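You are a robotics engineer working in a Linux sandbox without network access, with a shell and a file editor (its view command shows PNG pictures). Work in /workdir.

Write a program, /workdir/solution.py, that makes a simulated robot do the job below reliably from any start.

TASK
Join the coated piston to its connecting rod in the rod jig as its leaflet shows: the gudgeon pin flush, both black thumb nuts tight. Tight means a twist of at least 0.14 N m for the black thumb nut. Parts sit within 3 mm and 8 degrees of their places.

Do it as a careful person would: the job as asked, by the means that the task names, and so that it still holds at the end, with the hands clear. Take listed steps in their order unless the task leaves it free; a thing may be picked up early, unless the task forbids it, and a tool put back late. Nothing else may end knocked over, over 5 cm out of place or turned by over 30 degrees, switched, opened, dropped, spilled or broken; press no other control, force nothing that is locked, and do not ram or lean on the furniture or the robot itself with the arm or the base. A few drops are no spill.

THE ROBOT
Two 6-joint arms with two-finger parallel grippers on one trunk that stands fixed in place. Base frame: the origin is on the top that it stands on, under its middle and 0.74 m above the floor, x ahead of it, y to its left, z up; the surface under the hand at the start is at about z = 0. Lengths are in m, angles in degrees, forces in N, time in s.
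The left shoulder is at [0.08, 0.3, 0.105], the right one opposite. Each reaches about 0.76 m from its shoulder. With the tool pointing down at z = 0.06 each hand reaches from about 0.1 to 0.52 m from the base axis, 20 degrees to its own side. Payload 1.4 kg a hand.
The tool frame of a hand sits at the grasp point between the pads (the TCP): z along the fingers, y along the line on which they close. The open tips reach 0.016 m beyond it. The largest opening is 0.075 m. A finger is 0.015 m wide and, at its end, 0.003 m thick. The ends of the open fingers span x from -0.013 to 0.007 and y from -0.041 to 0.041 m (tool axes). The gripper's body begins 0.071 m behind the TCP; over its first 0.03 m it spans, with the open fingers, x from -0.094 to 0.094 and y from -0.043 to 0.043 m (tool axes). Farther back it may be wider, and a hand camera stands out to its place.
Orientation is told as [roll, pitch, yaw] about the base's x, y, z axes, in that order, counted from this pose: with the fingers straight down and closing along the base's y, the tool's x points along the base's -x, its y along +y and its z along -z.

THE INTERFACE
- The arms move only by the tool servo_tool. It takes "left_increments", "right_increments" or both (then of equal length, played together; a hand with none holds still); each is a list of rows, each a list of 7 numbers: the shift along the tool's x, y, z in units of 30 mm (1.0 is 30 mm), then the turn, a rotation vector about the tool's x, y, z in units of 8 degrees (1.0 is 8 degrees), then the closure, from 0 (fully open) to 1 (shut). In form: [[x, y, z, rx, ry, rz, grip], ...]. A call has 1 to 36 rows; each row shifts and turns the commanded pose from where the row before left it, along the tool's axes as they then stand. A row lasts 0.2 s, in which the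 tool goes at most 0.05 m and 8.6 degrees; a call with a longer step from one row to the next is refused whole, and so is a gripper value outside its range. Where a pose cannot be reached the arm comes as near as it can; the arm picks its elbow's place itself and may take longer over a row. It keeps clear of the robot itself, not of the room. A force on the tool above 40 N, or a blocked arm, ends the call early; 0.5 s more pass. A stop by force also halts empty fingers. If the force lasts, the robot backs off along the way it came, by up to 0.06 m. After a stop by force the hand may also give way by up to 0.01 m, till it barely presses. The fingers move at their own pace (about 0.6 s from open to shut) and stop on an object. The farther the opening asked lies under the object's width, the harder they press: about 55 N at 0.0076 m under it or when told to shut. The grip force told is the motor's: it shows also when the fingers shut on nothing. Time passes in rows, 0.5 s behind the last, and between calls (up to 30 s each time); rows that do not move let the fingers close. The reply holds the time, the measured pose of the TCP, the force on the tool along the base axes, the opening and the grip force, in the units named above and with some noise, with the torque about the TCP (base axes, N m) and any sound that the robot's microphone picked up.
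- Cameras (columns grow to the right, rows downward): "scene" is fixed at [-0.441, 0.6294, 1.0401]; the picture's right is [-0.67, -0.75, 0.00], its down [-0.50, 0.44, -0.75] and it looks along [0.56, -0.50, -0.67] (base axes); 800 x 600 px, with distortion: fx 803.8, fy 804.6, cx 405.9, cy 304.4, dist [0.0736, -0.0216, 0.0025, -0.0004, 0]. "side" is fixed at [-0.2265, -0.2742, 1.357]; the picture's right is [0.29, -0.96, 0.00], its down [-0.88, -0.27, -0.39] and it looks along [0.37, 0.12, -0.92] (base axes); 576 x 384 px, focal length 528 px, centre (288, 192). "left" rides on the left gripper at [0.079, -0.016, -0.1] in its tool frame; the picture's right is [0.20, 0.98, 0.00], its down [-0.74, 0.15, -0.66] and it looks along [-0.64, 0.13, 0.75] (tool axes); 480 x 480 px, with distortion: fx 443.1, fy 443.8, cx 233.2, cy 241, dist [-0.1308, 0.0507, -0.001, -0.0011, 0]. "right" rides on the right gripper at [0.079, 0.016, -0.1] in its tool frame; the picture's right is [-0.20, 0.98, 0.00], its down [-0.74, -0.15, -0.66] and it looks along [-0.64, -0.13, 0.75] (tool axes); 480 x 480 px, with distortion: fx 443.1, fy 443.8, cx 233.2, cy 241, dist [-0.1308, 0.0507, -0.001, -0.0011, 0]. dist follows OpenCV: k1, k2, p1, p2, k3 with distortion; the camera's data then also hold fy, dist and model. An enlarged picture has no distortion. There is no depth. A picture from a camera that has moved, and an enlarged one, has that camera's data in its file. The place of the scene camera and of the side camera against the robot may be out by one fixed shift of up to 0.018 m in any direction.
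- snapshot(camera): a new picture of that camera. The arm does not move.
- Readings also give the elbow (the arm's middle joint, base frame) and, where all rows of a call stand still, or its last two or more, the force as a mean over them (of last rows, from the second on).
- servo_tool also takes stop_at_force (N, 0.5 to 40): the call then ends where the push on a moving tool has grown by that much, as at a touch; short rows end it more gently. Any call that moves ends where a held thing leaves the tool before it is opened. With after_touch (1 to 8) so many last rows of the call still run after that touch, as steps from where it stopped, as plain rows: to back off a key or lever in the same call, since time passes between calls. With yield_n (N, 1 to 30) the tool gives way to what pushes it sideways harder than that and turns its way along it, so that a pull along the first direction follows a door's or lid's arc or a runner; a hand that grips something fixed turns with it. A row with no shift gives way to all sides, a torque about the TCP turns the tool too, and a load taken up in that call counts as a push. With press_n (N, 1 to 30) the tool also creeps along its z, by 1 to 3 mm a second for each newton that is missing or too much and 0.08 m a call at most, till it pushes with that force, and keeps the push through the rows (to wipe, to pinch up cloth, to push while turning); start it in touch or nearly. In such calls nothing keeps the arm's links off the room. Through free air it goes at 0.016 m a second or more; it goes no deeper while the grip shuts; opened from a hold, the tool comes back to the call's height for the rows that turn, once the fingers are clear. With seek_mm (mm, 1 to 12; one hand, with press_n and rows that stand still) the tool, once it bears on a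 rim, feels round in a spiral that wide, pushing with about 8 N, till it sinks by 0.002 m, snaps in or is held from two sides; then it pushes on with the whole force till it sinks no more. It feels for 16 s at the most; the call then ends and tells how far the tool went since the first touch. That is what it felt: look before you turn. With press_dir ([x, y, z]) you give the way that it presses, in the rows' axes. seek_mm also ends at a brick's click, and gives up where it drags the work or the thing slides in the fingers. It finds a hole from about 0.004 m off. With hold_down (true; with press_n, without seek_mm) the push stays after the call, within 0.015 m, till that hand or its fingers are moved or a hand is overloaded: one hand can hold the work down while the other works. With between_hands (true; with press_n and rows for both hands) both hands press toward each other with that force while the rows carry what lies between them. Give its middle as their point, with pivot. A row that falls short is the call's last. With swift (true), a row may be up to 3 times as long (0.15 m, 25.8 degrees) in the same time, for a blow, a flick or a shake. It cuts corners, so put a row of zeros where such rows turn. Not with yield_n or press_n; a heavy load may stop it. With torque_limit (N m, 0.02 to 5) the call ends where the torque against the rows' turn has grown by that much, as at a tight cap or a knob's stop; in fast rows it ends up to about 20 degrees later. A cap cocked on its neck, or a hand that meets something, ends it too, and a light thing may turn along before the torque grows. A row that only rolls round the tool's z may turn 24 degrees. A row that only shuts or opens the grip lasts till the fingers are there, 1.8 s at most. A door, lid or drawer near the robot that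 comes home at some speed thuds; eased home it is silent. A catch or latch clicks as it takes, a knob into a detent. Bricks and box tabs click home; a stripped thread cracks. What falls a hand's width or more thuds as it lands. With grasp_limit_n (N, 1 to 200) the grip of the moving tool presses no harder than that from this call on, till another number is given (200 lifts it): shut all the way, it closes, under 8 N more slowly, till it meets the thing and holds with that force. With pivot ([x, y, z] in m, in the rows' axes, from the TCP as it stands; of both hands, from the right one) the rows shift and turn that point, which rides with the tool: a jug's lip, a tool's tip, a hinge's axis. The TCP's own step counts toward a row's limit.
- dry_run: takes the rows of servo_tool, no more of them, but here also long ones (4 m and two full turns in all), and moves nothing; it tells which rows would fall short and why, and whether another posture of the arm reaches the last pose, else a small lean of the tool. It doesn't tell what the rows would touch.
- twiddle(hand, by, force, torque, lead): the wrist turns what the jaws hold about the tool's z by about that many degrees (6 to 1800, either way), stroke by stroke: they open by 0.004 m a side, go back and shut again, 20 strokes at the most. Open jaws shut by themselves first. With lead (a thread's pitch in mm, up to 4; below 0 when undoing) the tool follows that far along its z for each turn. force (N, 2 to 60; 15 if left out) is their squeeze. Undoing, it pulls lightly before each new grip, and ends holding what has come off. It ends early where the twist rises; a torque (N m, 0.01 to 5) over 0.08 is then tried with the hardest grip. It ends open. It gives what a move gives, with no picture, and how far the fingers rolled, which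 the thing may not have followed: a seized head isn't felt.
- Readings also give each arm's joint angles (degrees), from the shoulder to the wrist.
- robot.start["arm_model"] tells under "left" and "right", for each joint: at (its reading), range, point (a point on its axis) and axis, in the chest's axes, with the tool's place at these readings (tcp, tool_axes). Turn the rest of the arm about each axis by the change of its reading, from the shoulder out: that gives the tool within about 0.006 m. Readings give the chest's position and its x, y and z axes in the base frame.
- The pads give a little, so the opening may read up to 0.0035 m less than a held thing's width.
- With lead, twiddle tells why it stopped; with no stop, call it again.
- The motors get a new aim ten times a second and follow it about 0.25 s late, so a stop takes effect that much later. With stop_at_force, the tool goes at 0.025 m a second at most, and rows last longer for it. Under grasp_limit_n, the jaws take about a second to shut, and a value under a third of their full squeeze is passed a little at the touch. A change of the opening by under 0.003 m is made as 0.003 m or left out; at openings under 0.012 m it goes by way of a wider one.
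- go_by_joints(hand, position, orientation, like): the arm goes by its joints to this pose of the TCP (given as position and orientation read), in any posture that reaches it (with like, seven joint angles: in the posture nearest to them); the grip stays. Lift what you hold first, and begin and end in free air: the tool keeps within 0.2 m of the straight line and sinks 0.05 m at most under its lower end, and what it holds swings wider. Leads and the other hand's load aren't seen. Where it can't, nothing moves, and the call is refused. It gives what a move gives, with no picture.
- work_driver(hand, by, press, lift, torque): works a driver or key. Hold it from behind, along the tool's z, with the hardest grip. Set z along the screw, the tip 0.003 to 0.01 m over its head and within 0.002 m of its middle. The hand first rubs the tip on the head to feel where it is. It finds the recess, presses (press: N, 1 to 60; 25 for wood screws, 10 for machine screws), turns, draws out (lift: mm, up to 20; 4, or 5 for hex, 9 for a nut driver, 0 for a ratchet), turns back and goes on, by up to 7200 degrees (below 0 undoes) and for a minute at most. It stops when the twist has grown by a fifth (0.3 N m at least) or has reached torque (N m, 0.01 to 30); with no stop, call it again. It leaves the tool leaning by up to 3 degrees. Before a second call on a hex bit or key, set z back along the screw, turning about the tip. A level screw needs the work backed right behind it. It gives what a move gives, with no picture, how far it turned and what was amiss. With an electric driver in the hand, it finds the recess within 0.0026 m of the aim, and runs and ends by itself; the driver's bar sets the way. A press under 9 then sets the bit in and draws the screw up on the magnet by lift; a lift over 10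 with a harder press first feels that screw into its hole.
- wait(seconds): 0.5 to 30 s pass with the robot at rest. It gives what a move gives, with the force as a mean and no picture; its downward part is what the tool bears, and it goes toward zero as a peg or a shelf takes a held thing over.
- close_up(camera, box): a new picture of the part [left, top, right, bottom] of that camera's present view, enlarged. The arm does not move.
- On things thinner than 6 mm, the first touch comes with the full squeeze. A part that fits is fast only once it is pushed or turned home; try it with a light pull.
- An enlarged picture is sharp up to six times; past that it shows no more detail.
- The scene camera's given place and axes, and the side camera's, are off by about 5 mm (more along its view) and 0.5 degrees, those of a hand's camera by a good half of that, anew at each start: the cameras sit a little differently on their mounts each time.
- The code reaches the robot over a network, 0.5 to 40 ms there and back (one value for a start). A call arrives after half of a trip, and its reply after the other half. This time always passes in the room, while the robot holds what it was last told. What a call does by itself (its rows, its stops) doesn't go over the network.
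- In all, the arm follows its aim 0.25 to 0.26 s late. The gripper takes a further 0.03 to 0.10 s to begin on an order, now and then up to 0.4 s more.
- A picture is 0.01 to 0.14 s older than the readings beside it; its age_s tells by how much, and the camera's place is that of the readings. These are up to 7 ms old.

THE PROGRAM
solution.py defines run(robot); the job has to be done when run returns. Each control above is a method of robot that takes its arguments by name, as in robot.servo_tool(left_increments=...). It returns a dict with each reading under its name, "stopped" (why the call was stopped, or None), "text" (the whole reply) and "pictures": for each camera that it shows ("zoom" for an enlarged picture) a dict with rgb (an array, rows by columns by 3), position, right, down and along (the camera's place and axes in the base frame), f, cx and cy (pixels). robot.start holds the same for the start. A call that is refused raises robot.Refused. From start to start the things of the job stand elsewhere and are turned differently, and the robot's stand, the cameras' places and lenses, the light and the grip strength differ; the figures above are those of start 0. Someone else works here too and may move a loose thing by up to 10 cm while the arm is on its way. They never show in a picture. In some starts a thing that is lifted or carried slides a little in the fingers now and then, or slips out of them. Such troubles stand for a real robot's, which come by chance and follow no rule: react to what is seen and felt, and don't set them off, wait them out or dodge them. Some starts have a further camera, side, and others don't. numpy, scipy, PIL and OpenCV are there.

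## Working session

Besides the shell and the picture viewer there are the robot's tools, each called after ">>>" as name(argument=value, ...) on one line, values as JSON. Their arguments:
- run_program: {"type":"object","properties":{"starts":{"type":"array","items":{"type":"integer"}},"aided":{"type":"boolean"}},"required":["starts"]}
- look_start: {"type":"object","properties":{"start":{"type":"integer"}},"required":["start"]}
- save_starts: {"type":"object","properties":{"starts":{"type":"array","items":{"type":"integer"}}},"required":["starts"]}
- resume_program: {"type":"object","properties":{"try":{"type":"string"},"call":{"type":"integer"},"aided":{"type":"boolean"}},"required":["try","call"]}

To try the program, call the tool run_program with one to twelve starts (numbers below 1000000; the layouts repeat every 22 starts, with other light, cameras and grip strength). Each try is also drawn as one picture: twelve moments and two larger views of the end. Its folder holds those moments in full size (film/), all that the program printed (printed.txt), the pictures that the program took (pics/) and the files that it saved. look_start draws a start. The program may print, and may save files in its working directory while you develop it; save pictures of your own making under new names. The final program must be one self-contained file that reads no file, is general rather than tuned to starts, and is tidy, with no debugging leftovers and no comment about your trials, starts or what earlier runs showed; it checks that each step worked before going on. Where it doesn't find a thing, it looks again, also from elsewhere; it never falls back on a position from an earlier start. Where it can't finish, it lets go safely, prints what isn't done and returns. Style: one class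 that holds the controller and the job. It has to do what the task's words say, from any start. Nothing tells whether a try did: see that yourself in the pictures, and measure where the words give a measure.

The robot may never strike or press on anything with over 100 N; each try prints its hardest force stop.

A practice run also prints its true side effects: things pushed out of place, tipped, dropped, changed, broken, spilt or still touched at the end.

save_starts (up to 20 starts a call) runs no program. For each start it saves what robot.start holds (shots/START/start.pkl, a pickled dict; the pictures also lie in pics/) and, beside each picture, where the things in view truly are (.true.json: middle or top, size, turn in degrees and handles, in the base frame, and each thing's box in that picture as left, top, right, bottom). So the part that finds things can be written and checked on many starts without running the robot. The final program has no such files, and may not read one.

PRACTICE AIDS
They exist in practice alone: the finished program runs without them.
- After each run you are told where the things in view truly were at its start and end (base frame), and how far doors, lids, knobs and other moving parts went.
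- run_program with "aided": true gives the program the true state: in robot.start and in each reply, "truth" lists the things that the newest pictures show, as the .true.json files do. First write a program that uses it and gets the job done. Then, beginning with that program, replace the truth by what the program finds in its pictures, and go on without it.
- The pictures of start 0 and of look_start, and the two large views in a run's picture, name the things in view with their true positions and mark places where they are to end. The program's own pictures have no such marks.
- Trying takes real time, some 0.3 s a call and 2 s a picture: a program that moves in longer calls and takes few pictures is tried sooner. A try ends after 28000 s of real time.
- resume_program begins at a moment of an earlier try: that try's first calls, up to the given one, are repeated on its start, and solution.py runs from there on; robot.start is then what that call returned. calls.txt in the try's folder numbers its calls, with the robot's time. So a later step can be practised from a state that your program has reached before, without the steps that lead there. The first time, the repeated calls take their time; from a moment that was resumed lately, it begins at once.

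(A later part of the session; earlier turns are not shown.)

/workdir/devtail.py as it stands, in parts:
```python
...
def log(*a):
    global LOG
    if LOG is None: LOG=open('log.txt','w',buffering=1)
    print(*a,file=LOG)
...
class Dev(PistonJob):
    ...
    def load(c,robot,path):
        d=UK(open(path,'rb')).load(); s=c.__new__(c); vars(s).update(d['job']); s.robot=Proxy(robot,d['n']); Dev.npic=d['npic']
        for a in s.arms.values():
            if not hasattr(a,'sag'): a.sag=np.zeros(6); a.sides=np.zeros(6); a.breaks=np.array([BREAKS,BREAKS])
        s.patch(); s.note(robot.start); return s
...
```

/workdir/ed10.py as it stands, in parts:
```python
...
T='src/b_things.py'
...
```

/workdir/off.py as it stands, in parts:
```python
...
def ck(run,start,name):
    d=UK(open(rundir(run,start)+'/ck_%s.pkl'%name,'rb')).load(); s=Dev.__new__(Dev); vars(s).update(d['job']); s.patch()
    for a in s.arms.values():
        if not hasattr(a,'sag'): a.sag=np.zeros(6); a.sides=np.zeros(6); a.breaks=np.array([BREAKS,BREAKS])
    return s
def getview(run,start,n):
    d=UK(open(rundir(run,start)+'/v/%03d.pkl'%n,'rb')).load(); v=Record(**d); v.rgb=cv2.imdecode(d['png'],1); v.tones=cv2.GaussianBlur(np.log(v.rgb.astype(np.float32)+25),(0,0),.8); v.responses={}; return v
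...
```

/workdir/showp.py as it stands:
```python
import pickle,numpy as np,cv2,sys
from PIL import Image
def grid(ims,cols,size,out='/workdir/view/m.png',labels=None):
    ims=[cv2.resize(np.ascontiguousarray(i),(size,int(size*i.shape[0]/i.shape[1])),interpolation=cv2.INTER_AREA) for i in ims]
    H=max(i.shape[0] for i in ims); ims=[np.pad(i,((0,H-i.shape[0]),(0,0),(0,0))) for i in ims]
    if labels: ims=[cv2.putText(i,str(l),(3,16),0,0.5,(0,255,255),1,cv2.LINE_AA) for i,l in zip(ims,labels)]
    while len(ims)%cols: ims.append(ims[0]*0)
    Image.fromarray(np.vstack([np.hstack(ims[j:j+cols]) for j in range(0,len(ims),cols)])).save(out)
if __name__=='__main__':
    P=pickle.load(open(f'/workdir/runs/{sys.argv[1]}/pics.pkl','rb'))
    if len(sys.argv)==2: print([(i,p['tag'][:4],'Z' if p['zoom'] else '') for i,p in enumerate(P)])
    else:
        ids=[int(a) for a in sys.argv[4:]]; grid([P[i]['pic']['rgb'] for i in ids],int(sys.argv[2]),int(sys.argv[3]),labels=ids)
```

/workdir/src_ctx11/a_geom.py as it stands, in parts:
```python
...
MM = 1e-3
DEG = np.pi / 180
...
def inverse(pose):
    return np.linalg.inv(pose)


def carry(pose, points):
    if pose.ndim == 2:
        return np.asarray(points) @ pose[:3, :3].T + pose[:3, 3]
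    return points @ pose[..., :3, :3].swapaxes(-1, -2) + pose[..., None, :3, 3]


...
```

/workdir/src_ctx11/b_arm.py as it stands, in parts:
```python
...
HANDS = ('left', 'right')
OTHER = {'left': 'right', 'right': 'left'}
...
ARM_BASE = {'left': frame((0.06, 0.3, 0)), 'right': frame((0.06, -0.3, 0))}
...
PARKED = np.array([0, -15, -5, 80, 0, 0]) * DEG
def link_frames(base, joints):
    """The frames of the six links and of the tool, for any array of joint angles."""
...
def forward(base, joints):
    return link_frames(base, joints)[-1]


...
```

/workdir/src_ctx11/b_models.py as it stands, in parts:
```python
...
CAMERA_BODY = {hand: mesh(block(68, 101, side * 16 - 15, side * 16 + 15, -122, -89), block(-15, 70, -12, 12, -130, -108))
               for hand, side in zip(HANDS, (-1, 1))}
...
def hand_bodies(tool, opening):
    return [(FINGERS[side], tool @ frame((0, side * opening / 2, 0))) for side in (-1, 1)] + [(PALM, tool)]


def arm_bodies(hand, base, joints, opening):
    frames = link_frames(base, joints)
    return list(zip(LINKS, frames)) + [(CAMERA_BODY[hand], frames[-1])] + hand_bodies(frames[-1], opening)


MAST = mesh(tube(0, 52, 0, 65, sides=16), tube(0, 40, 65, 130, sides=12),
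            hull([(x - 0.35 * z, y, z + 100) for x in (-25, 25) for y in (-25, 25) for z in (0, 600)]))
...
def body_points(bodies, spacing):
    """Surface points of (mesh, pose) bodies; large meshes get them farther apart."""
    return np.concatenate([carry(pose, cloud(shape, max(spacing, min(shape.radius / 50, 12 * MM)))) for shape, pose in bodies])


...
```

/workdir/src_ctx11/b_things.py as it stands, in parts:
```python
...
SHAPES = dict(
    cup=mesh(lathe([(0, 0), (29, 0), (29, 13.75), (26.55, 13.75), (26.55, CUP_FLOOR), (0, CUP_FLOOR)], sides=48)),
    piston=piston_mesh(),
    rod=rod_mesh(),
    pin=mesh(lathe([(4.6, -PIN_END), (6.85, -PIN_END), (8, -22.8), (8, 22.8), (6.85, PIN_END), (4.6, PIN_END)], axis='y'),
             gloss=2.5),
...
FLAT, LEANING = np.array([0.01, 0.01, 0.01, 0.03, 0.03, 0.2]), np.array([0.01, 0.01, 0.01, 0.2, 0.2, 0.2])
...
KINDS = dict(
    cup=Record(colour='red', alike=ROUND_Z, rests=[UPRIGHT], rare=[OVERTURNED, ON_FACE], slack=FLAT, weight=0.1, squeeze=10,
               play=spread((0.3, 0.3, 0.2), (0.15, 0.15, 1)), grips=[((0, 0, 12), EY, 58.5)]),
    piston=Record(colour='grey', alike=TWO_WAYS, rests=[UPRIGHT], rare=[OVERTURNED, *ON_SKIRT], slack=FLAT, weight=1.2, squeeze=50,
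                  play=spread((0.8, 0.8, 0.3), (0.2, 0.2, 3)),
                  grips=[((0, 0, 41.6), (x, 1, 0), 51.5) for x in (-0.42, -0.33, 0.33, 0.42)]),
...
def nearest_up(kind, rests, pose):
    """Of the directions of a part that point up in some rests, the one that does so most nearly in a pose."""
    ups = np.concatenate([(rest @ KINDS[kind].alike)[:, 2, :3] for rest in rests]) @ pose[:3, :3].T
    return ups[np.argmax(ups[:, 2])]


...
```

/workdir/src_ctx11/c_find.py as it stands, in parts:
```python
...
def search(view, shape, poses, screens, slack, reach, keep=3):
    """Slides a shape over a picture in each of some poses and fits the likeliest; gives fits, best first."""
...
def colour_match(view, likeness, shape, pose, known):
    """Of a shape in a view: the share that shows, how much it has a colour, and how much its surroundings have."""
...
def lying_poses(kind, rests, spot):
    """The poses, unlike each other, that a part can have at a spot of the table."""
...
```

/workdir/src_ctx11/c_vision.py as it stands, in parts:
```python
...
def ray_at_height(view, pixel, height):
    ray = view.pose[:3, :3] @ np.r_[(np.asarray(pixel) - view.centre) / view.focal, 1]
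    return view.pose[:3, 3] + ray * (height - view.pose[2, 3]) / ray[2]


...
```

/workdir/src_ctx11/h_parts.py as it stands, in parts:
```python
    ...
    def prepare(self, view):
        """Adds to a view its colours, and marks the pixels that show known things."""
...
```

View /workdir/view/m2.png

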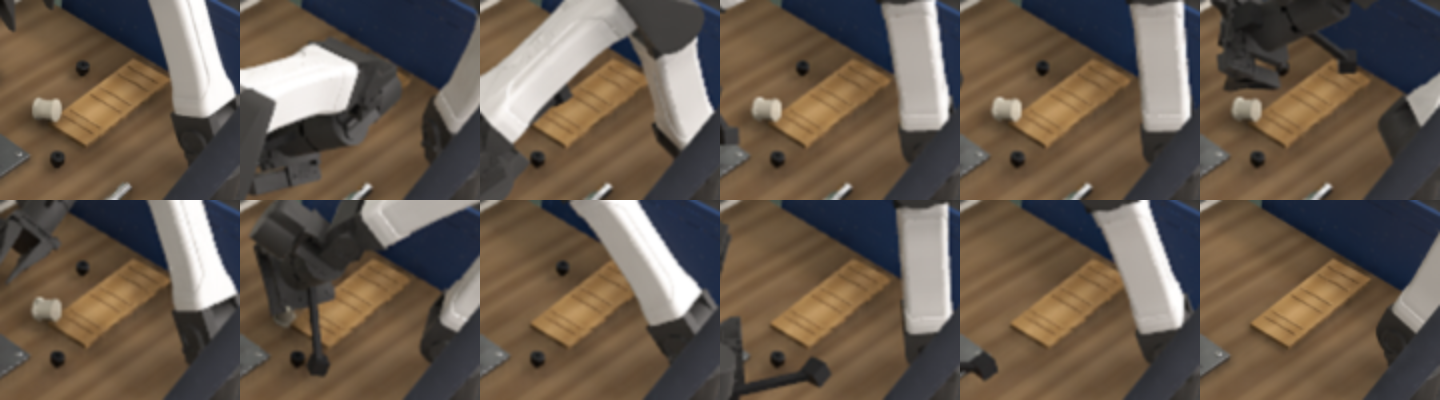

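```bash
cd /workdir && cp -r src src_ctx12a && cat > t94.py <<'EOF'
from off import *
import re
def old_fit(view, kind, poses, slack, reach, keep):
    shape, likeness = SHAPES[kind], view.colours[KINDS[kind].colour]
    fits = search(view, shape, poses, [], slack, reach, keep)
    for result in fits:
        result.shown, result.colour, result.around = colour_match(view, likeness, shape, result.pose, view.known)
        result.merit = result.score * np.sqrt(result.shown) * (result.colour - result.around + 0.3)
    return max(fits, key=lambda each: each.merit)
for run in map(int,sys.argv[1:]):
  for d in sorted(glob.glob('runs/%03d_start*'%run)):
    st=int(d.split('start')[1]); j=None
    for l in open(d+'/log.txt'):
        m=re.match(r'  ident (\w+) (\w+) (0.55|0.45) #(\d+) score (\S+) shown (\S+) colour (\S+) around (\S+) \[(.*)\]',l)
        if not m or float(m[5])<.4 or float(m[6])<.7: continue
        j=j or ck(run,st,'survey'); v=getview(run,st,int(m[4])); kind=m[1]; p=np.array(m[9].split(),float)*MM
        scr=v.screens; j.things=lambda *a: []; j.prepare(v); v.screens=scr
        ray=ray_at_height(v,v.size/2,SHAPES[kind].radius*.5); out=[]
        if np.linalg.norm((ray-p)[:2])>.03: ray=p
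        for name,rests in [('usual',KINDS[kind].rests)]+[('rare%d'%i,[r]) for i,r in enumerate(KINDS[kind].rare[:2])]+([('skirt',KINDS[kind].rare[2:])] if len(KINDS[kind].rare)>2 else []):
            b=old_fit(v,kind,lying_poses(kind,rests,ray),LEANING,.012,4)
            out.append('%s %.2f/%d m%.2f e%.0f up%.1f'%(name,b.score,b.count,b.merit,(b.score-.3)/b.score*b.merit*b.count,nearest_up(kind,KINDS[kind].rests,b.pose)[2]))
        print(run,st,m[4],kind,m[2],m[5],'z%.0f'%(p[2]*1e3),'|',' | '.join(out),flush=True)
EOF
(python t94.py 29 > o1.txt 2>&1 &) ; python t94.py 28 > o2.txt 2>&1; sleep 20; cat o1.txt o2.txt | cut -c1-190
```

```text
29 0 269 spool True 0.70 z13 | usual 0.16/274 m0.16 e-38 up1.0 | rare0 0.70/262 m0.90 e135 up0.0
29 11 257 pin True 0.58 z13 | usual 0.59/197 m0.36 e35 up1.0 | rare0 0.16/193 m0.07 e-13 up0.1
29 12 38 cup True 0.72 z1 | usual 0.70/456 m0.88 e229 up1.0 | rare0 0.64/219 m0.81 e95 up-1.0 | rare1 0.13/302 m0.09 e-35 up0.0
29 12 43 cup True 0.69 z1 | usual 0.44/415 m0.54 e71 up1.0 | rare0 0.53/214 m0.54 e51 up-1.0 | rare1 0.15/201 m0.12 e-23 up-0.1
29 12 229 shell False 0.66 z12 | usual 0.17/160 m0.12 e-15 up1.0 | rare0 0.66/242 m0.67 e88 up0.0
29 12 231 shell True 0.69 z10 | usual 0.14/232 m0.07 e-19 up1.0 | rare0 0.66/196 m0.70 e75 up0.0
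29 12 238 shell True 0.67 z1 | usual 0.66/283 m0.79 e122 up1.0 | rare0 0.16/267 m0.12 e-26 up0.0
29 12 244 shell True 0.69 z-0 | usual 0.68/302 m0.83 e140 up1.0 | rare0 0.25/260 m0.26 e-12 up0.3
29 12 249 shell True 0.68 z-2 | usual 0.44/267 m0.51 e43 up1.0 | rare0 0.17/255 m0.08 e-16 up0.0
29 12 275 shell True 0.73 z-0 | usual 0.72/298 m0.90 e156 up1.0 | rare0 0.18/273 m0.16 e-30 up0.1
29 12 281 shell True 0.76 z0 | usual 0.76/290 m0.77 e136 up1.0 | rare0 0.13/341 m0.06 e-25 up0.0
29 12 286 shell True 0.61 z30 | usual 0.66/256 m0.68 e95 up1.0 | rare0 0.15/266 m0.07 e-17 up0.0
29 12 303 shell False 0.53 z39 | usual 0.45/191 m0.51 e33 up1.0 | rare0 0.11/240 m0.07 e-30 up0.1
29 12 305 shell True 0.74 z1 | usual 0.73/275 m0.78 e126 up1.0 | rare0 0.18/269 m0.06 e-10 up0.0
29 14 62 piston False 0.51 z42 | usual 0.54/885 m0.69 e272 up1.0 | rare0 0.52/486 m0.64 e133 up-1.0 | rare1 0.19/632 m0.21 e-74 up0.0 | skirt 0.20/631 m0.22 e-67 up0.0
29 14 63 piston False 0.52 z42 | usual 0.54/922 m0.69 e280 up1.0 | rare0 0.51/491 m0.64 e130 up-1.0 | rare1 0.18/652 m0.19 e-83 up-0.0 | skirt 0.19/588 m0.19 e-66 up-0.0
29 14 65 piston True 0.77 z46 | usual 0.52/819 m0.67 e232 up1.0 | rare0 0.77/148 m0.96 e87 up-1.0 | rare1 0.19/640 m0.20 e-73 up0.0 | skirt 0.20/617 m0.21 e-62 up0.0
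29 14 69 piston False 0.41 z33 | usual 0.56/861 m0.70 e279 up1.0 | rare0 0.41/518 m0.40 e58 up-1.0 | rare1 0.21/581 m0.19 e-49 up-0.0 | skirt 0.22/505 m0.19 e-34 up-0.0
29 14 70 piston False 0.41 z34 | usual 0.54/846 m0.66 e249 up1.0 | rare0 0.41/542 m0.40 e58 up-1.0 | rare1 0.22/642 m0.23 e-53 up-0.0 | skirt 0.23/573 m0.24 e-42 up-0.0
29 14 72 piston True 0.46 z45 | usual 0.53/887 m0.69 e268 up1.0 | rare0 0.47/488 m0.59 e105 up-1.0 | rare1 0.18/656 m0.20 e-84 up-0.0 | skirt 0.21/647 m0.23 e-63 up-0.0
29 14 83 piston True 0.71 z25 | usual 0.21/876 m0.17 e-62 up1.0 | rare0 0.24/613 m0.18 e-26 up-1.0 | rare1 0.59/737 m0.76 e276 up0.0 | skirt 0.70/769 m0.89 e391 up0.0
29 16 269 spool True 0.70 z16 | usual 0.69/262 m0.80 e118 up1.0 | rare0 0.18/286 m0.18 e-35 up0.1
```

```bash
cd /workdir && cat > t95.py <<'EOF'
from off import *
import re
run=int(sys.argv[1])
for st in map(int,sys.argv[2:]):
    P=pickle.load(open('runs/%03d_start%d/pulses.pkl'%(run,st),'rb')); j=ck(run,st,'survey'); last={h:PARKED for h in HANDS}
    mast=cKDTree(body_points([(MAST,np.eye(4))],5*MM))
    for i,p in enumerate(P):
        h=p[0]; last[h]=p[5]
        if np.abs(p[3][-1]-p[5]).max()>3.5*DEG and p[8]!='nut' and np.abs(p[3][-1]-p[5])[:5].max()>3.5*DEG or (p[2] is None and i>0 and P[i-1][0]==h and p[4]<8 and p[4]!=3):
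            B=arm_bodies(h,ARM_BASE[h],p[5],.06); o=OTHER[h]; oth=cKDTree(body_points(arm_bodies(o,ARM_BASE[o],last[o],.04),8*MM))
            own=cKDTree(body_points(B[:2],8*MM))
            print(st,i,h,p[4],'q',(p[5]/DEG).round(),'tcp',(forward(ARM_BASE[h],p[5])[:3,3]*1e3).round(),'mast',[int(mast.query(body_points([b],8*MM))[0].min()*1e3) for b in B[1:]],'other',int(oth.query(body_points(B,8*MM))[0].min()*1e3),'own',[int(own.query(body_points([b],8*MM))[0].min()*1e3) for b in B[3:]])
EOF
python t95.py 29 12 4 17 | head -40; sed -n 1,40p src/b_arm.py | grep -v "^$"
```

```text
12 9 left 6 q [-47. -25.  31.  80. -35. -80.] tcp [ 77.  92. 194.] mast [188, 234, 218, 175, 108, 86, 93, 149] other 299 own [142, 122, 158, 162, 85, 96]
12 25 right 4 q [ 79. -22.  52.  63. -12.  98.] tcp [  85. -142.   35.] mast [185, 117, 66, 110, 35, 124, 70, 78] other 308 own [80, 72, 96, 44, 127, 56]
12 26 right 4 q [ 79. -22.  52.  62. -12.  98.] tcp [  85. -142.   33.] mast [185, 117, 66, 110, 35, 124, 69, 77] other 309 own [79, 71, 95, 43, 127, 56]
12 36 right 4 q [ 79. -25.  54.  55. -11.  64.] tcp [  83. -140.   34.] mast [185, 122, 73, 102, 92, 139, 60, 73] other 307 own [82, 82, 65, 43, 120, 54]
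12 37 right 4 q [ 79. -25.  54.  54. -11.  64.] tcp [  83. -140.   33.] mast [185, 122, 73, 103, 91, 139, 60, 73] other 307 own [82, 82, 65, 43, 120, 54]
12 417 left 6 q [-52.  29.  -9.  68.  -4. -12.] tcp [270.  -0.  68.] mast [185, 203, 233, 237, 144, 191, 234, 201] other 171 own [175, 199, 142, 255, 242, 235]
4 29 right 5 q [ 46. -26.  60.  55.  33.  88.] tcp [  70. -106.   68.] mast [188, 195, 181, 142, 76, 75, 59, 113] other 322 own [58, 58, 78, 34, 120, 45]
4 30 right 5 q [ 46. -26.  60.  55.  33.  88.] tcp [  69. -106.   68.] mast [188, 195, 181, 142, 76, 74, 58, 113] other 322 own [58, 59, 78, 34, 120, 45]
4 31 right 5 q [ 46. -26.  60.  54.  33.  88.] tcp [  69. -106.   68.] mast [188, 195, 181, 142, 76, 74, 58, 113] other 322 own [58, 59, 78, 34, 120, 45]
4 160 left 6 q [-72.  -2.  30.  61.  -3.  66.] tcp [165.  80.  64.] mast [189, 134, 108, 79, 139, 53, 85, 47] other 229 own [177, 172, 133, 133, 212, 144]
4 683 right 31 q [ 52.  14.  -8.  83.   4. -56.] tcp [271. -69. 156.] mast [195, 218, 245, 223, 266, 256, 184, 192] other 37 own [180, 186, 145, 249, 178, 183]
4 689 right 31 q [ 52.  13.  -8.  84.   5. -63.] tcp [273. -69. 155.] mast [195, 218, 244, 221, 267, 248, 179, 186] other 41 own [180, 186, 161, 254, 178, 184]
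4 861 right 25 q [ 41.  16. -12.  79.  13. -62.] tcp [326. -71. 154.] mast [198, 236, 298, 281, 319, 314, 243, 252] other 37 own [179, 188, 176, 274, 200, 203]
4 883 right 31 q [ 52.  13.  -7.  83.   4. -57.] tcp [272. -69. 154.] mast [195, 218, 243, 222, 265, 254, 182, 189] other 69 own [181, 187, 149, 251, 179, 184]
4 895 right 31 q [ 52.  14.  -9.  83.   4. -55.] tcp [272. -68. 157.] mast [195, 218, 247, 224, 267, 257, 185, 194] other 69 own [180, 185, 143, 248, 178, 183]
17 171 right 4 q [  92.   34.   -2.   49.  -22. -103.] tcp [151. 150.  37.] mast [94, 41, 50, 64, 109, 108, 41, 40] other 50 own [172, 220, 270, 350, 284, 280]
17 481 right 6 q [ 70.  36. -20.  71.  -1.  96.] tcp [175. 132.  70.] mast [145, 144, 164, 168, 146, 124, 193, 135] other 58 own [175, 192, 243, 246, 312, 242]
17 773 right 4 q [  57.    6.   -1.   82.    4. -105.] tcp [263. -47. 162.] mast [192, 217, 215, 196, 258, 183, 171, 166] other 36 own [183, 190, 228, 262, 179, 186]
17 819 right 40 q [46. 13. -8. 80.  3. 41.] tcp [255. -49. 157.] mast [196, 228, 270, 256, 163, 225, 209, 224] other 55 own [180, 189, 146, 187, 241, 190]
17 823 right 40 q [ 58.   8.  -2.  80.   3. -83.] tcp [259. -48. 156.] mast [193, 212, 211, 191, 247, 198, 153, 153] other 31 own [183, 192, 205, 276, 191, 199]
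17 920 right 40 q [  47.   15.  -11.   83.    8. -102.] tcp [318. -49. 157.] mast [196, 224, 267, 246, 305, 246, 212, 210] other 38 own [179, 185, 229, 274, 193, 196]
17 933 right 40 q [ 58.   8.  -2.  79.   3. -82.] tcp [258. -48. 155.] mast [193, 213, 212, 191, 246, 199, 153, 153] other 56 own [183, 192, 204, 276, 192, 199]
17 938 right 40 q [ 58.   9.  -3.  80.   3. -80.] tcp [257. -47. 155.] mast [193, 212, 212, 191, 246, 201, 152, 153] other 55 own [182, 190, 200, 273, 190, 197]
# ---------------------------------------------------------------- the arms
HANDS = ('left', 'right')
OTHER = {'left': 'right', 'right': 'left'}
WIDEST = 0.075
ARM_BASE = {'left': frame((0.06, 0.3, 0)), 'right': frame((0.06, -0.3, 0))}
SHOULDER, UPPER_ARM, FOREARM, WRIST = np.array([[20, 0, 105], [0, 0, 264], [245, 0, 60], [74, 0, 0]]) * MM
FLANGE_TO_TOOL = frame((166.3 * MM, 0, -44 * MM), rotation(90 * DEG * EY))
JOINT_AXES = (2, 1, 1, 1, 2, 0)
JOINT_LOW = np.array([-147, -87, -87, -88, -87, -117]) * DEG
JOINT_HIGH = np.array([147, 117, 84, 88, 87, 117]) * DEG
LEVERS = np.array([0.35, 0.4, 0.35, 0.25, 0.18, 0.13])
# The joints' friction: how far they trail when they move, how large a pulse breaks them loose (the first and the last
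# rebound from pulses), how much of the excess they then go and how unevenly. The first joint has some backlash, which
# a slight push keeps on one side.
LAG = np.array([0.4, 1.05, 1.0, 0.7, 0.6, 0.55]) * DEG
BREAKS = np.array([0, 1.45, 1.3, 0.9, 0.7, 0]) * DEG
PULSE_GAIN = 0.45
JUMPS = np.array([0.25, 0.17, 0.17, 0.12, 0.06, 0.4]) * DEG
BACKLASH = np.array([0.15, 0, 0, 0, 0, 0]) * DEG
PRELOAD = np.array([0.2, 0, 0, 0, 0, 0]) * DEG
MOST_SAG = np.array([0.9, 1, 1.2, 1.5, 1, 1]) * DEG
STIFFNESS = np.array([80, 80, 80, 12, 12, 12])
JOINT_SETS = np.array(list(product((0, 1), repeat=6)))[1:]
BACK_OFF, LIFT, PICK_GAP, RELEASE_GAP = np.array([45, 40, 5, 3]) * MM
ROOMS = np.array([2, 1.2, 0.7]) * MM
SHYNESS = 16 * MM
# What sightings teach about an arm: its joints' offsets and their play, its base's shift and its camera's mount.
OFFSETS, PLAY, SHIFT, MOUNT = slice(0, 6), slice(6, 12), slice(12, 15), slice(15, 21)
ARM_DOUBT = np.r_[np.array([2, 1, 1, 4, 1.5, 1.5]) * DEG, [0.25 * DEG] * 6, 0.02, 0.02, 0.001, [0.4 * MM] * 3, [0.3 * DEG] * 3]
PARKED = np.array([0, -15, -5, 80, 0, 0]) * DEG
def link_frames(base, joints):
    """The frames of the six links and of the tool, for any array of joint angles."""
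```

```bash
cd /workdir && cat > t96.py <<'EOF'
from off import *
rows=[]
for d in sorted(glob.glob('runs/02[6-9]_start*')):
    try: P=pickle.load(open(d+'/pulses.pkl','rb'))
    except Exception: continue
    seen=[]
    for i,p in enumerate(P):
        h=p[0]; fr=link_frames(ARM_BASE[h],p[5]); out=[]
        if np.linalg.norm(fr[-1][:2,3]-ARM_BASE[h][:2,3])>.24: continue
        B=hand_bodies(np.eye(4),.05)+[(CAMERA_BODY[h],np.eye(4))]
        for link,length in ((0,.14),(1,.29)):
            local=carry(inverse(fr[link])@fr[-1],body_points(B,.03)); local[...,2]-=np.clip(local[...,2],0,length); out.append(np.linalg.norm(local,axis=1).min()*1e3)
        if min(out)<112: seen.append('%d:%d/%d%s'%(i,out[0],out[1],'*' if np.abs(p[3][-1]-p[5]).max()>1.6*DEG and p[4]>2 else ''))
    if seen: print(d[5:],' '.join(seen[:22]))
EOF
python t96.py
```

```text
026_start1 9:117/103 13:126/110 15:115/98 55:116/106 56:115/103 57:115/104 58:116/103 59:117/103 60:116/102 61:118/104 62:117/104 63:117/103 64:117/103 65:115/101 66:115/102 67:116/102 68:117/103 69:115/102 70:116/102 71:116/102 72:116/102 73:116/102
026_start3 14:111/110 33:104/109 41:115/108 81:75/55 235:102/96 239:95/93
026_start4 6:126/107 9:109/112 88:111/80 228:95/81* 229:95/82*
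026_start5 14:109/92 21:122/102 22:124/105 23:124/105 24:125/109 25:124/109 26:124/109 27:125/110 28:126/110 29:125/110 30:125/110 31:125/109 32:126/110 33:126/110 34:125/110 35:125/110 36:125/110 37:125/110 38:125/110 39:125/106 170:90/92 188:105/89
026_start6 14:119/103 16:109/95 20:106/102 22:95/88 25:112/107 26:112/94 27:89/86 64:94/80 92:98/81 642:115/101 643:114/98 644:112/96 645:113/95 646:113/95 647:113/96 648:114/96 649:113/96 650:113/96 651:114/96 652:114/96 653:114/97 654:114/97
026_start7 17:124/107
027_start0 206:104/88 301:89/68 302:94/76 303:93/76 304:93/76 305:93/76 306:94/77 307:95/79 308:96/79 309:95/79 310:95/79 311:95/78 312:96/79 313:96/79 314:96/79 315:95/79 316:95/79 317:95/79 318:95/79 319:96/79 320:95/78 321:98/81
027_start10 7:108/107 13:96/83 296:105/93 297:104/89 298:104/86 299:101/83 300:102/84 301:103/84 302:105/86 303:104/86 304:104/86 305:104/86 306:104/86 307:104/86 308:104/86 309:104/86 310:106/94
027_start11 11:90/78 62:71/66 63:72/62 64:72/61 65:72/62 66:72/62 67:75/67
027_start12 16:86/86 17:95/100 22:107/112 25:116/98 26:110/92 27:110/92 28:111/93* 29:112/94* 30:111/93 32:103/99 35:92/86 36:91/82 37:91/82 38:91/83 39:91/82 40:91/82 41:91/82 42:91/82 43:93/85 122:122/106* 138:79/83 156:119/106*
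027_start13 11:99/86 56:118/86 57:105/80 58:104/80 59:102/80 60:103/80 61:102/80 62:103/80 63:101/80 64:101/79 65:101/80 66:116/84 108:91/89* 568:90/77 569:89/70 570:89/70 571:90/72 572:90/71 573:90/71 574:90/71 575:89/70 576:89/71
027_start14 17:98/87 568:90/78 569:77/58 570:80/63 571:83/67 572:83/67 573:83/67 574:84/67
027_start15 14:120/100 15:165/95 183:107/113 1090:109/116 1098:110/116 1115:99/83 1133:84/88 1137:87/90 1150:87/77 1158:81/81* 1170:105/110* 1178:88/80
027_start2 12:95/86* 15:106/81 186:116/85* 813:103/102
027_start8 15:103/89 75:119/97 76:108/91 77:108/93 78:108/92 79:106/90 80:107/91 81:107/91 82:107/91 83:116/96 253:110/103 543:78/64 544:92/73* 545:92/73 546:92/73 547:95/78* 548:98/81 549:99/82 550:98/81 551:96/80 552:97/80 553:96/80
027_start9 14:113/110 16:110/112 22:95/91 36:110/110 369:104/107 391:97/82 392:85/77 393:83/76 394:83/76 395:81/72 396:80/70 397:83/73 398:82/73 399:79/69 400:80/70 401:82/76
028_start1 9:111/101 14:125/110 16:118/101 17:135/96 86:118/109 87:114/102 88:114/103 89:115/103 90:116/104 91:116/104 92:116/104 93:116/104 94:116/104 95:115/103 96:116/104 97:116/104 98:116/104 99:116/104 100:116/104 101:116/104 102:116/104 103:117/107
028_start14 14:106/104 16:104/92 17:133/78 340:73/55 341:85/65 342:88/69 343:89/70 344:90/72 345:89/70 346:90/71 347:90/71 348:89/75 403:88/70 404:90/71 408:76/59 414:78/60 415:93/73 416:91/71 450:84/66 456:78/59 557:101/81 558:100/82
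028_start15 16:117/97 17:167/97
028_start16 15:97/82 18:150/84 148:92/97 200:89/78* 201:122/105* 209:123/106 371:95/77 372:96/78 373:96/78 374:96/82 375:98/84 376:98/84 377:97/83 378:97/83 379:97/83 380:97/83 381:98/80 660:84/72 661:83/67 662:82/68 663:82/68 664:82/64
028_start17 8:111/119 152:98/101 220:114/111 478:114/108 546:110/117*
028_start18 13:93/83 219:111/92 508:122/106
028_start19 14:92/85 16:101/89 255:95/95* 274:186/109 292:119/99 293:122/100 294:121/100 295:124/101 296:122/100 297:123/101 298:122/100 299:123/100 300:123/101 301:123/100 302:122/100 303:122/100 304:125/104
028_start3 13:82/84 15:108/96 58:81/62 60:152/100
028_start4 6:128/108 16:121/104 17:123/79 81:93/77* 113:115/97 114:114/94 115:114/94 116:114/94 117:114/94 118:116/98 119:116/98 671:90/81 672:90/73 673:88/72 674:88/72 675:90/71 676:90/71 677:91/72 678:90/71 679:90/71 680:90/71 681:90/71
028_start5 15:109/93 25:87/77 30:92/74 31:90/71 32:90/71 33:91/72 34:91/72 35:91/72 36:90/72 37:90/72 38:90/72 39:90/72 40:91/73 171:144/97 390:107/92* 509:104/86 538:106/88 600:100/83 601:101/82 602:98/79 603:99/84 604:99/84
028_start6 11:100/96 15:113/99 73:112/102 74:107/95 75:108/95 76:109/95 77:109/96 78:108/95 79:108/95 80:108/95 81:108/95 82:111/101 89:129/110 547:98/85 548:95/80 549:95/80 550:95/80 551:95/80 552:95/80 553:95/77 554:96/78 555:96/77
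028_start7 186:111/113 190:109/104 220:101/106 222:96/103 229:107/90 247:88/91 248:97/102
029_start0 214:77/67 215:71/59 216:71/59 217:71/59 218:70/58 219:79/64 220:78/64 221:78/64 222:79/65 223:79/65 224:79/64 225:79/65 226:79/64 227:80/65 228:79/65 229:79/65 230:79/64 231:79/64 232:79/65 233:78/64 234:79/65 235:79/65
029_start11 11:89/77* 45:158/109 46:147/111 47:147/111 49:143/111 658:105/94*
029_start12 12:95/84 14:153/93 15:85/84 17:96/92 22:112/95 23:113/95 24:112/94* 25:113/94* 26:113/94* 31:105/86 32:107/88 33:107/88 34:107/88 35:106/88* 36:107/89* 37:107/89* 42:97/90 43:102/92 44:102/92 45:104/92 46:105/94 47:103/94
029_start14 10:106/105 12:104/92 13:133/77 83:96/101 85:119/85 93:95/93 96:120/100 97:114/98 98:115/99 99:115/99 100:112/100 101:112/101 102:113/101 103:112/101 104:112/101 105:112/101 106:115/96 290:106/83 307:92/78 308:77/58 309:77/58 310:81/64
029_start15 14:119/99 15:164/94 184:121/110 237:100/97 249:158/106 380:112/98 477:97/80 478:97/78 479:96/80 480:97/81 481:97/80 482:96/80 483:96/80 484:96/80 485:97/80 486:99/83 487:96/80 488:96/80 489:95/80 490:96/80 491:95/80 492:96/80
029_start16 15:97/82 18:148/83 173:104/99 206:89/80 352:96/79 353:97/79 354:96/82 355:98/84 356:97/83 357:98/84 358:99/83 363:97/80 364:95/78 365:96/78 366:95/80 367:97/83 368:97/83 369:97/83 370:97/83 371:99/82 657:84/73 658:81/65
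029_start17 97:97/91
029_start18 9:109/100 12:94/84 157:96/91 169:179/111 209:108/91 211:127/111 222:152/102 233:152/103 349:105/69 350:100/71 351:99/72 352:100/73 353:100/73 354:107/74 407:84/67 408:84/66 409:84/66 410:84/69 411:86/72 412:84/71 413:83/69 414:85/71
029_start2 12:95/86* 15:106/82 139:118/109 167:102/94 174:111/112 184:163/109 201:163/109 437:145/97 568:108/118
029_start4 6:127/107* 13:94/82 18:100/91 23:129/111 25:106/106 28:101/89* 29:102/89* 30:102/89* 31:102/89* 36:95/80 37:103/93 38:105/93 39:104/97 40:106/100 41:106/100 42:105/100 43:104/98 44:105/99 45:105/99 46:105/90 694:85/76 695:87/72
029_start9 12:107/104 20:89/85 22:96/94 176:115/107 199:100/78 200:96/79 201:93/77 202:94/78 203:94/78 204:94/78 205:94/77 206:94/78 207:94/78 208:94/78 209:94/77 210:94/77 211:94/77 212:92/77 213:92/77 214:101/80
```

```bash
cd /workdir && cat > t97.py <<'EOF'
from off import *
mast=cKDTree(body_points([(MAST,np.eye(4))],5*MM))
for d in sorted(glob.glob('runs/02[7-9]_start*')):
    try: P=pickle.load(open(d+'/pulses.pkl','rb'))
    except Exception: continue
    seen=[]; last=None
    for i,p in enumerate(P):
        h=p[0]; q=p[5]/DEG; fr=link_frames(ARM_BASE[h],p[5]); T=fr[-1]
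        r=np.linalg.norm(T[:2,3])
        if r>.175 or T[2,3]>.09: continue
        bad=np.abs(p[3][-1]-p[5]).max()>1.6*DEG and p[4]>2
        if last is not None and np.abs(q-last[0]).max()<3 and bad==last[1]: continue
        last=q,bad; B=arm_bodies(h,ARM_BASE[h],p[5],.06)
        ax=[int(np.linalg.norm(body_points([b],8*MM)[:,:2],axis=1).min()*1e3) for b in B[2:]]
        print(d[5:],i,h[0],'*' if bad else ' ',q.round().astype(int),'tcp',(T[:3,3]*1e3).round().astype(int),'mast',[int(mast.query(body_points([b],8*MM))[0].min()*1e3) for b in B[2:]],(p[3][-1]-p[5])/DEG if bad else '')
EOF
python t97.py | cut -c1-170 | head -60
```

```text
027_start0 423 r   [ 72   3  23  60  16 -84] tcp [145 -22  70] mast [137, 109, 70, 129, 67, 43, 39] 
027_start0 424 r   [ 73   5  27  54  16 -84] tcp [140 -17  42] mast [125, 87, 54, 117, 57, 30, 24] 
027_start0 425 r   [ 74   6  30  50  16 -84] tcp [139 -17  26] mast [118, 78, 52, 114, 56, 29, 24] 
027_start0 445 r   [ 73   3  24  59  17 -84] tcp [141 -18  67] mast [133, 104, 65, 124, 63, 38, 34] 
027_start11 17 r   [ 78  20   2  70 -13  97] tcp [127  49  71] mast [125, 101, 91, 48, 49, 103, 57] 
027_start11 18 r   [ 77  20   8  64 -13  98] tcp [136  42  42] mast [123, 82, 91, 39, 54, 104, 59] 
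027_start11 20 r   [ 78  22  10  61 -13  99] tcp [133  46  27] mast [116, 71, 86, 40, 45, 101, 54] 
027_start11 41 r   [ 77  20   3  70 -14  99] tcp [138  45  65] mast [128, 99, 96, 49, 56, 110, 62] 
027_start11 385 r   [71 -9 37 45 -5 24] tcp [140 -61  59] mast [131, 107, 94, 81, 128, 55, 67] 
027_start11 386 r   [71 -7 41 39 -5 25] tcp [142 -58  35] mast [124, 95, 94, 76, 129, 51, 64] 
027_start11 389 r   [70 -6 44 35 -5 25] tcp [142 -58  23] mast [121, 91, 92, 71, 129, 46, 59] 
027_start11 410 r   [70 -9 36 45 -5 24] tcp [144 -55  62] mast [134, 109, 98, 77, 128, 56, 68] 
027_start12 25 r   [ 78 -24  45  70 -12  96] tcp [  85 -139   69] mast [127, 90, 115, 37, 127, 76, 82] 
027_start12 26 r   [ 79 -22  50  65 -12 100] tcp [  83 -143   41] mast [117, 68, 111, 34, 125, 72, 80] 
027_start12 28 r * [ 79 -22  51  63 -12 100] tcp [  83 -141   36] mast [116, 65, 109, 32, 123, 69, 77] [-1.01  0.59  1.54 -2.73  0.05 -0.19]
027_start12 30 r   [ 79 -21  53  61 -12 100] tcp [  84 -141   28] mast [113, 61, 108, 31, 121, 68, 75] 
027_start12 35 r   [ 79 -29  48  60  -5  33] tcp [  81 -146   68] mast [137, 94, 99, 131, 142, 71, 85] 
027_start12 36 r   [ 79 -27  53  52  -5  33] tcp [  82 -143   40] mast [127, 83, 92, 120, 138, 68, 80] 
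027_start12 38 r   [ 78 -26  56  48  -5  33] tcp [  83 -142   26] mast [124, 74, 93, 120, 139, 63, 78] 
027_start12 43 r   [ 78 -30  49  57  -5  33] tcp [  84 -139   68] mast [140, 97, 98, 130, 137, 69, 83] 
027_start12 67 r   [ 75  22   1  57  13 -40] tcp [145  67  65] mast [135, 111, 99, 124, 137, 70, 82] 
027_start12 68 r   [ 76  22   4  53  13 -40] tcp [142  67  52] mast [131, 102, 94, 117, 134, 67, 79] 
027_start12 74 r   [ 76  22  -4  62  14 -40] tcp [142  69  85] mast [138, 125, 105, 124, 135, 71, 86] 
027_start14 453 l   [-73  17  10  61  -2 -24] tcp [127  -6  57] mast [140, 101, 93, 31, 49, 96, 58] 
027_start14 454 l   [-72  18  14  55  -2 -24] tcp [131  -5  33] mast [137, 91, 96, 30, 46, 99, 60] 
027_start14 458 l   [-73  16   9  62  -2 -24] tcp [129  -6  66] mast [142, 106, 95, 37, 50, 97, 59] 
027_start15 119 r   [68 10 18 54 -7 38] tcp [172 -12  55] mast [159, 119, 126, 29, 132, 92, 94] 
027_start15 120 r   [68 13 22 48 -7 38] tcp [172  -9  29] mast [150, 107, 121, 25, 127, 84, 89] 
027_start15 124 r   [68 12 24 45 -7 38] tcp [172  -9  22] mast [142, 103, 118, 25, 126, 81, 86] 
027_start15 131 r   [68  9 17 55 -7 38] tcp [172 -10  66] mast [160, 123, 126, 28, 134, 91, 94] 
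027_start8 1008 r   [69  5 21 49 -5 24] tcp [171  -8  72] mast [155, 121, 119, 56, 139, 77, 85] 
028_start1 22 r   [ 81  31 -15  70  16 -81] tcp [118 112  74] mast [111, 109, 91, 130, 132, 54, 67] 
028_start1 23 r   [ 82  32 -10  66  17 -87] tcp [113 113  47] mast [106, 95, 80, 122, 123, 41, 51] 
028_start1 26 r   [ 82  34  -8  62  18 -87] tcp [111 115  26] mast [102, 86, 80, 121, 121, 42, 52] 
028_start1 45 r   [ 82  32 -15  71  18 -87] tcp [111 113  66] mast [109, 107, 85, 127, 124, 46, 56] 
028_start1 660 r   [ 69  -5  33  53  19 -60] tcp [135 -51  61] mast [142, 114, 75, 128, 86, 39, 39] 
028_start1 661 r   [ 69  -4  37  47  20 -61] tcp [133 -50  40] mast [132, 102, 67, 123, 81, 30, 28] 
028_start1 663 r   [ 70  -3  39  43  20 -61] tcp [131 -47  28] mast [126, 94, 63, 119, 79, 27, 25] 
028_start1 676 r   [ 70  -5  33  52  20 -61] tcp [132 -46  64] mast [140, 113, 74, 126, 84, 39, 39] 
028_start1 842 l   [-86  22   1  48 -13  45] tcp [  87 -115   70] mast [86, 77, 73, 87, 43, 121, 55] 
028_start1 843 l   [-85  22   7  42 -13  46] tcp [  90 -115   48] mast [81, 69, 68, 85, 42, 121, 55] 
028_start1 849 l   [-85  22   9  38 -14  46] tcp [  90 -116   35] mast [79, 62, 67, 82, 37, 121, 51] 
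028_start1 854 l   [-85  20   2  47 -14  46] tcp [  92 -117   79] mast [92, 83, 78, 92, 48, 127, 59] 
028_start1 857 r   [ 78 -23  46  45 -10  31] tcp [113 -85  70] mast [123, 96, 82, 99, 119, 50, 62] 
028_start1 858 r   [ 78 -19  50  38 -11  31] tcp [115 -79  40] mast [113, 82, 73, 85, 117, 41, 56] 
028_start1 860 r   [ 79 -18  53  34 -11  32] tcp [114 -79  27] mast [109, 72, 72, 81, 116, 35, 48] 
028_start1 869 r   [ 78 -22  46  42 -11  32] tcp [115 -77  67] mast [122, 94, 79, 91, 115, 46, 58] 
028_start17 17 r   [ 75   9  18  46   6 -14] tcp [137  30  69] mast [127, 95, 82, 86, 118, 45, 57] 
028_start17 18 r   [75 10 21 39  5 -8] tcp [137  37  49] mast [120, 82, 81, 74, 118, 45, 55] 
028_start17 19 r   [76 11 24 35  5 -8] tcp [137  38  32] mast [115, 73, 79, 67, 116, 38, 52] 
028_start17 29 r   [76  9 17 44  5 -8] tcp [137  37  70] mast [126, 96, 85, 73, 118, 44, 56] 
028_start17 56 r   [ 85  29 -11  65 -12  82] tcp [ 88 123  73] mast [93, 89, 97, 66, 55, 121, 63] 
028_start17 64 r   [ 86  29  -8  61 -11  81] tcp [ 82 123  58] mast [85, 83, 90, 58, 51, 116, 55] 
028_start17 71 r   [ 86  30 -16  70 -11  82] tcp [ 80 122  89] mast [93, 90, 99, 69, 52, 119, 61] 
028_start17 261 r   [72  2 26 56  7  9] tcp [111 -47  65] mast [134, 102, 73, 86, 96, 33, 48] 
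028_start17 262 r   [69  3 32 49 12  5] tcp [114 -48  40] mast [139, 99, 79, 93, 98, 37, 57] 
028_start17 264 r   [70  6 32 46 11  7] tcp [112 -46  23] mast [124, 88, 75, 87, 95, 31, 50] 
028_start17 292 r   [71  3 26 55 10  7] tcp [112 -45  62] mast [141, 105, 77, 87, 95, 33, 51] 
028_start18 20 r   [ 78  24  -2  66 -13  90] tcp [139  77  65] mast [126, 103, 107, 58, 70, 124, 74] 
028_start18 21 r   [ 76  25   1  62 -14  95] tcp [149  79  46] mast [128, 96, 110, 68, 71, 132, 79] Exception ignored on flushing sys.stdout:
BrokenPipeError: [Errno 32] Broken pipe
```

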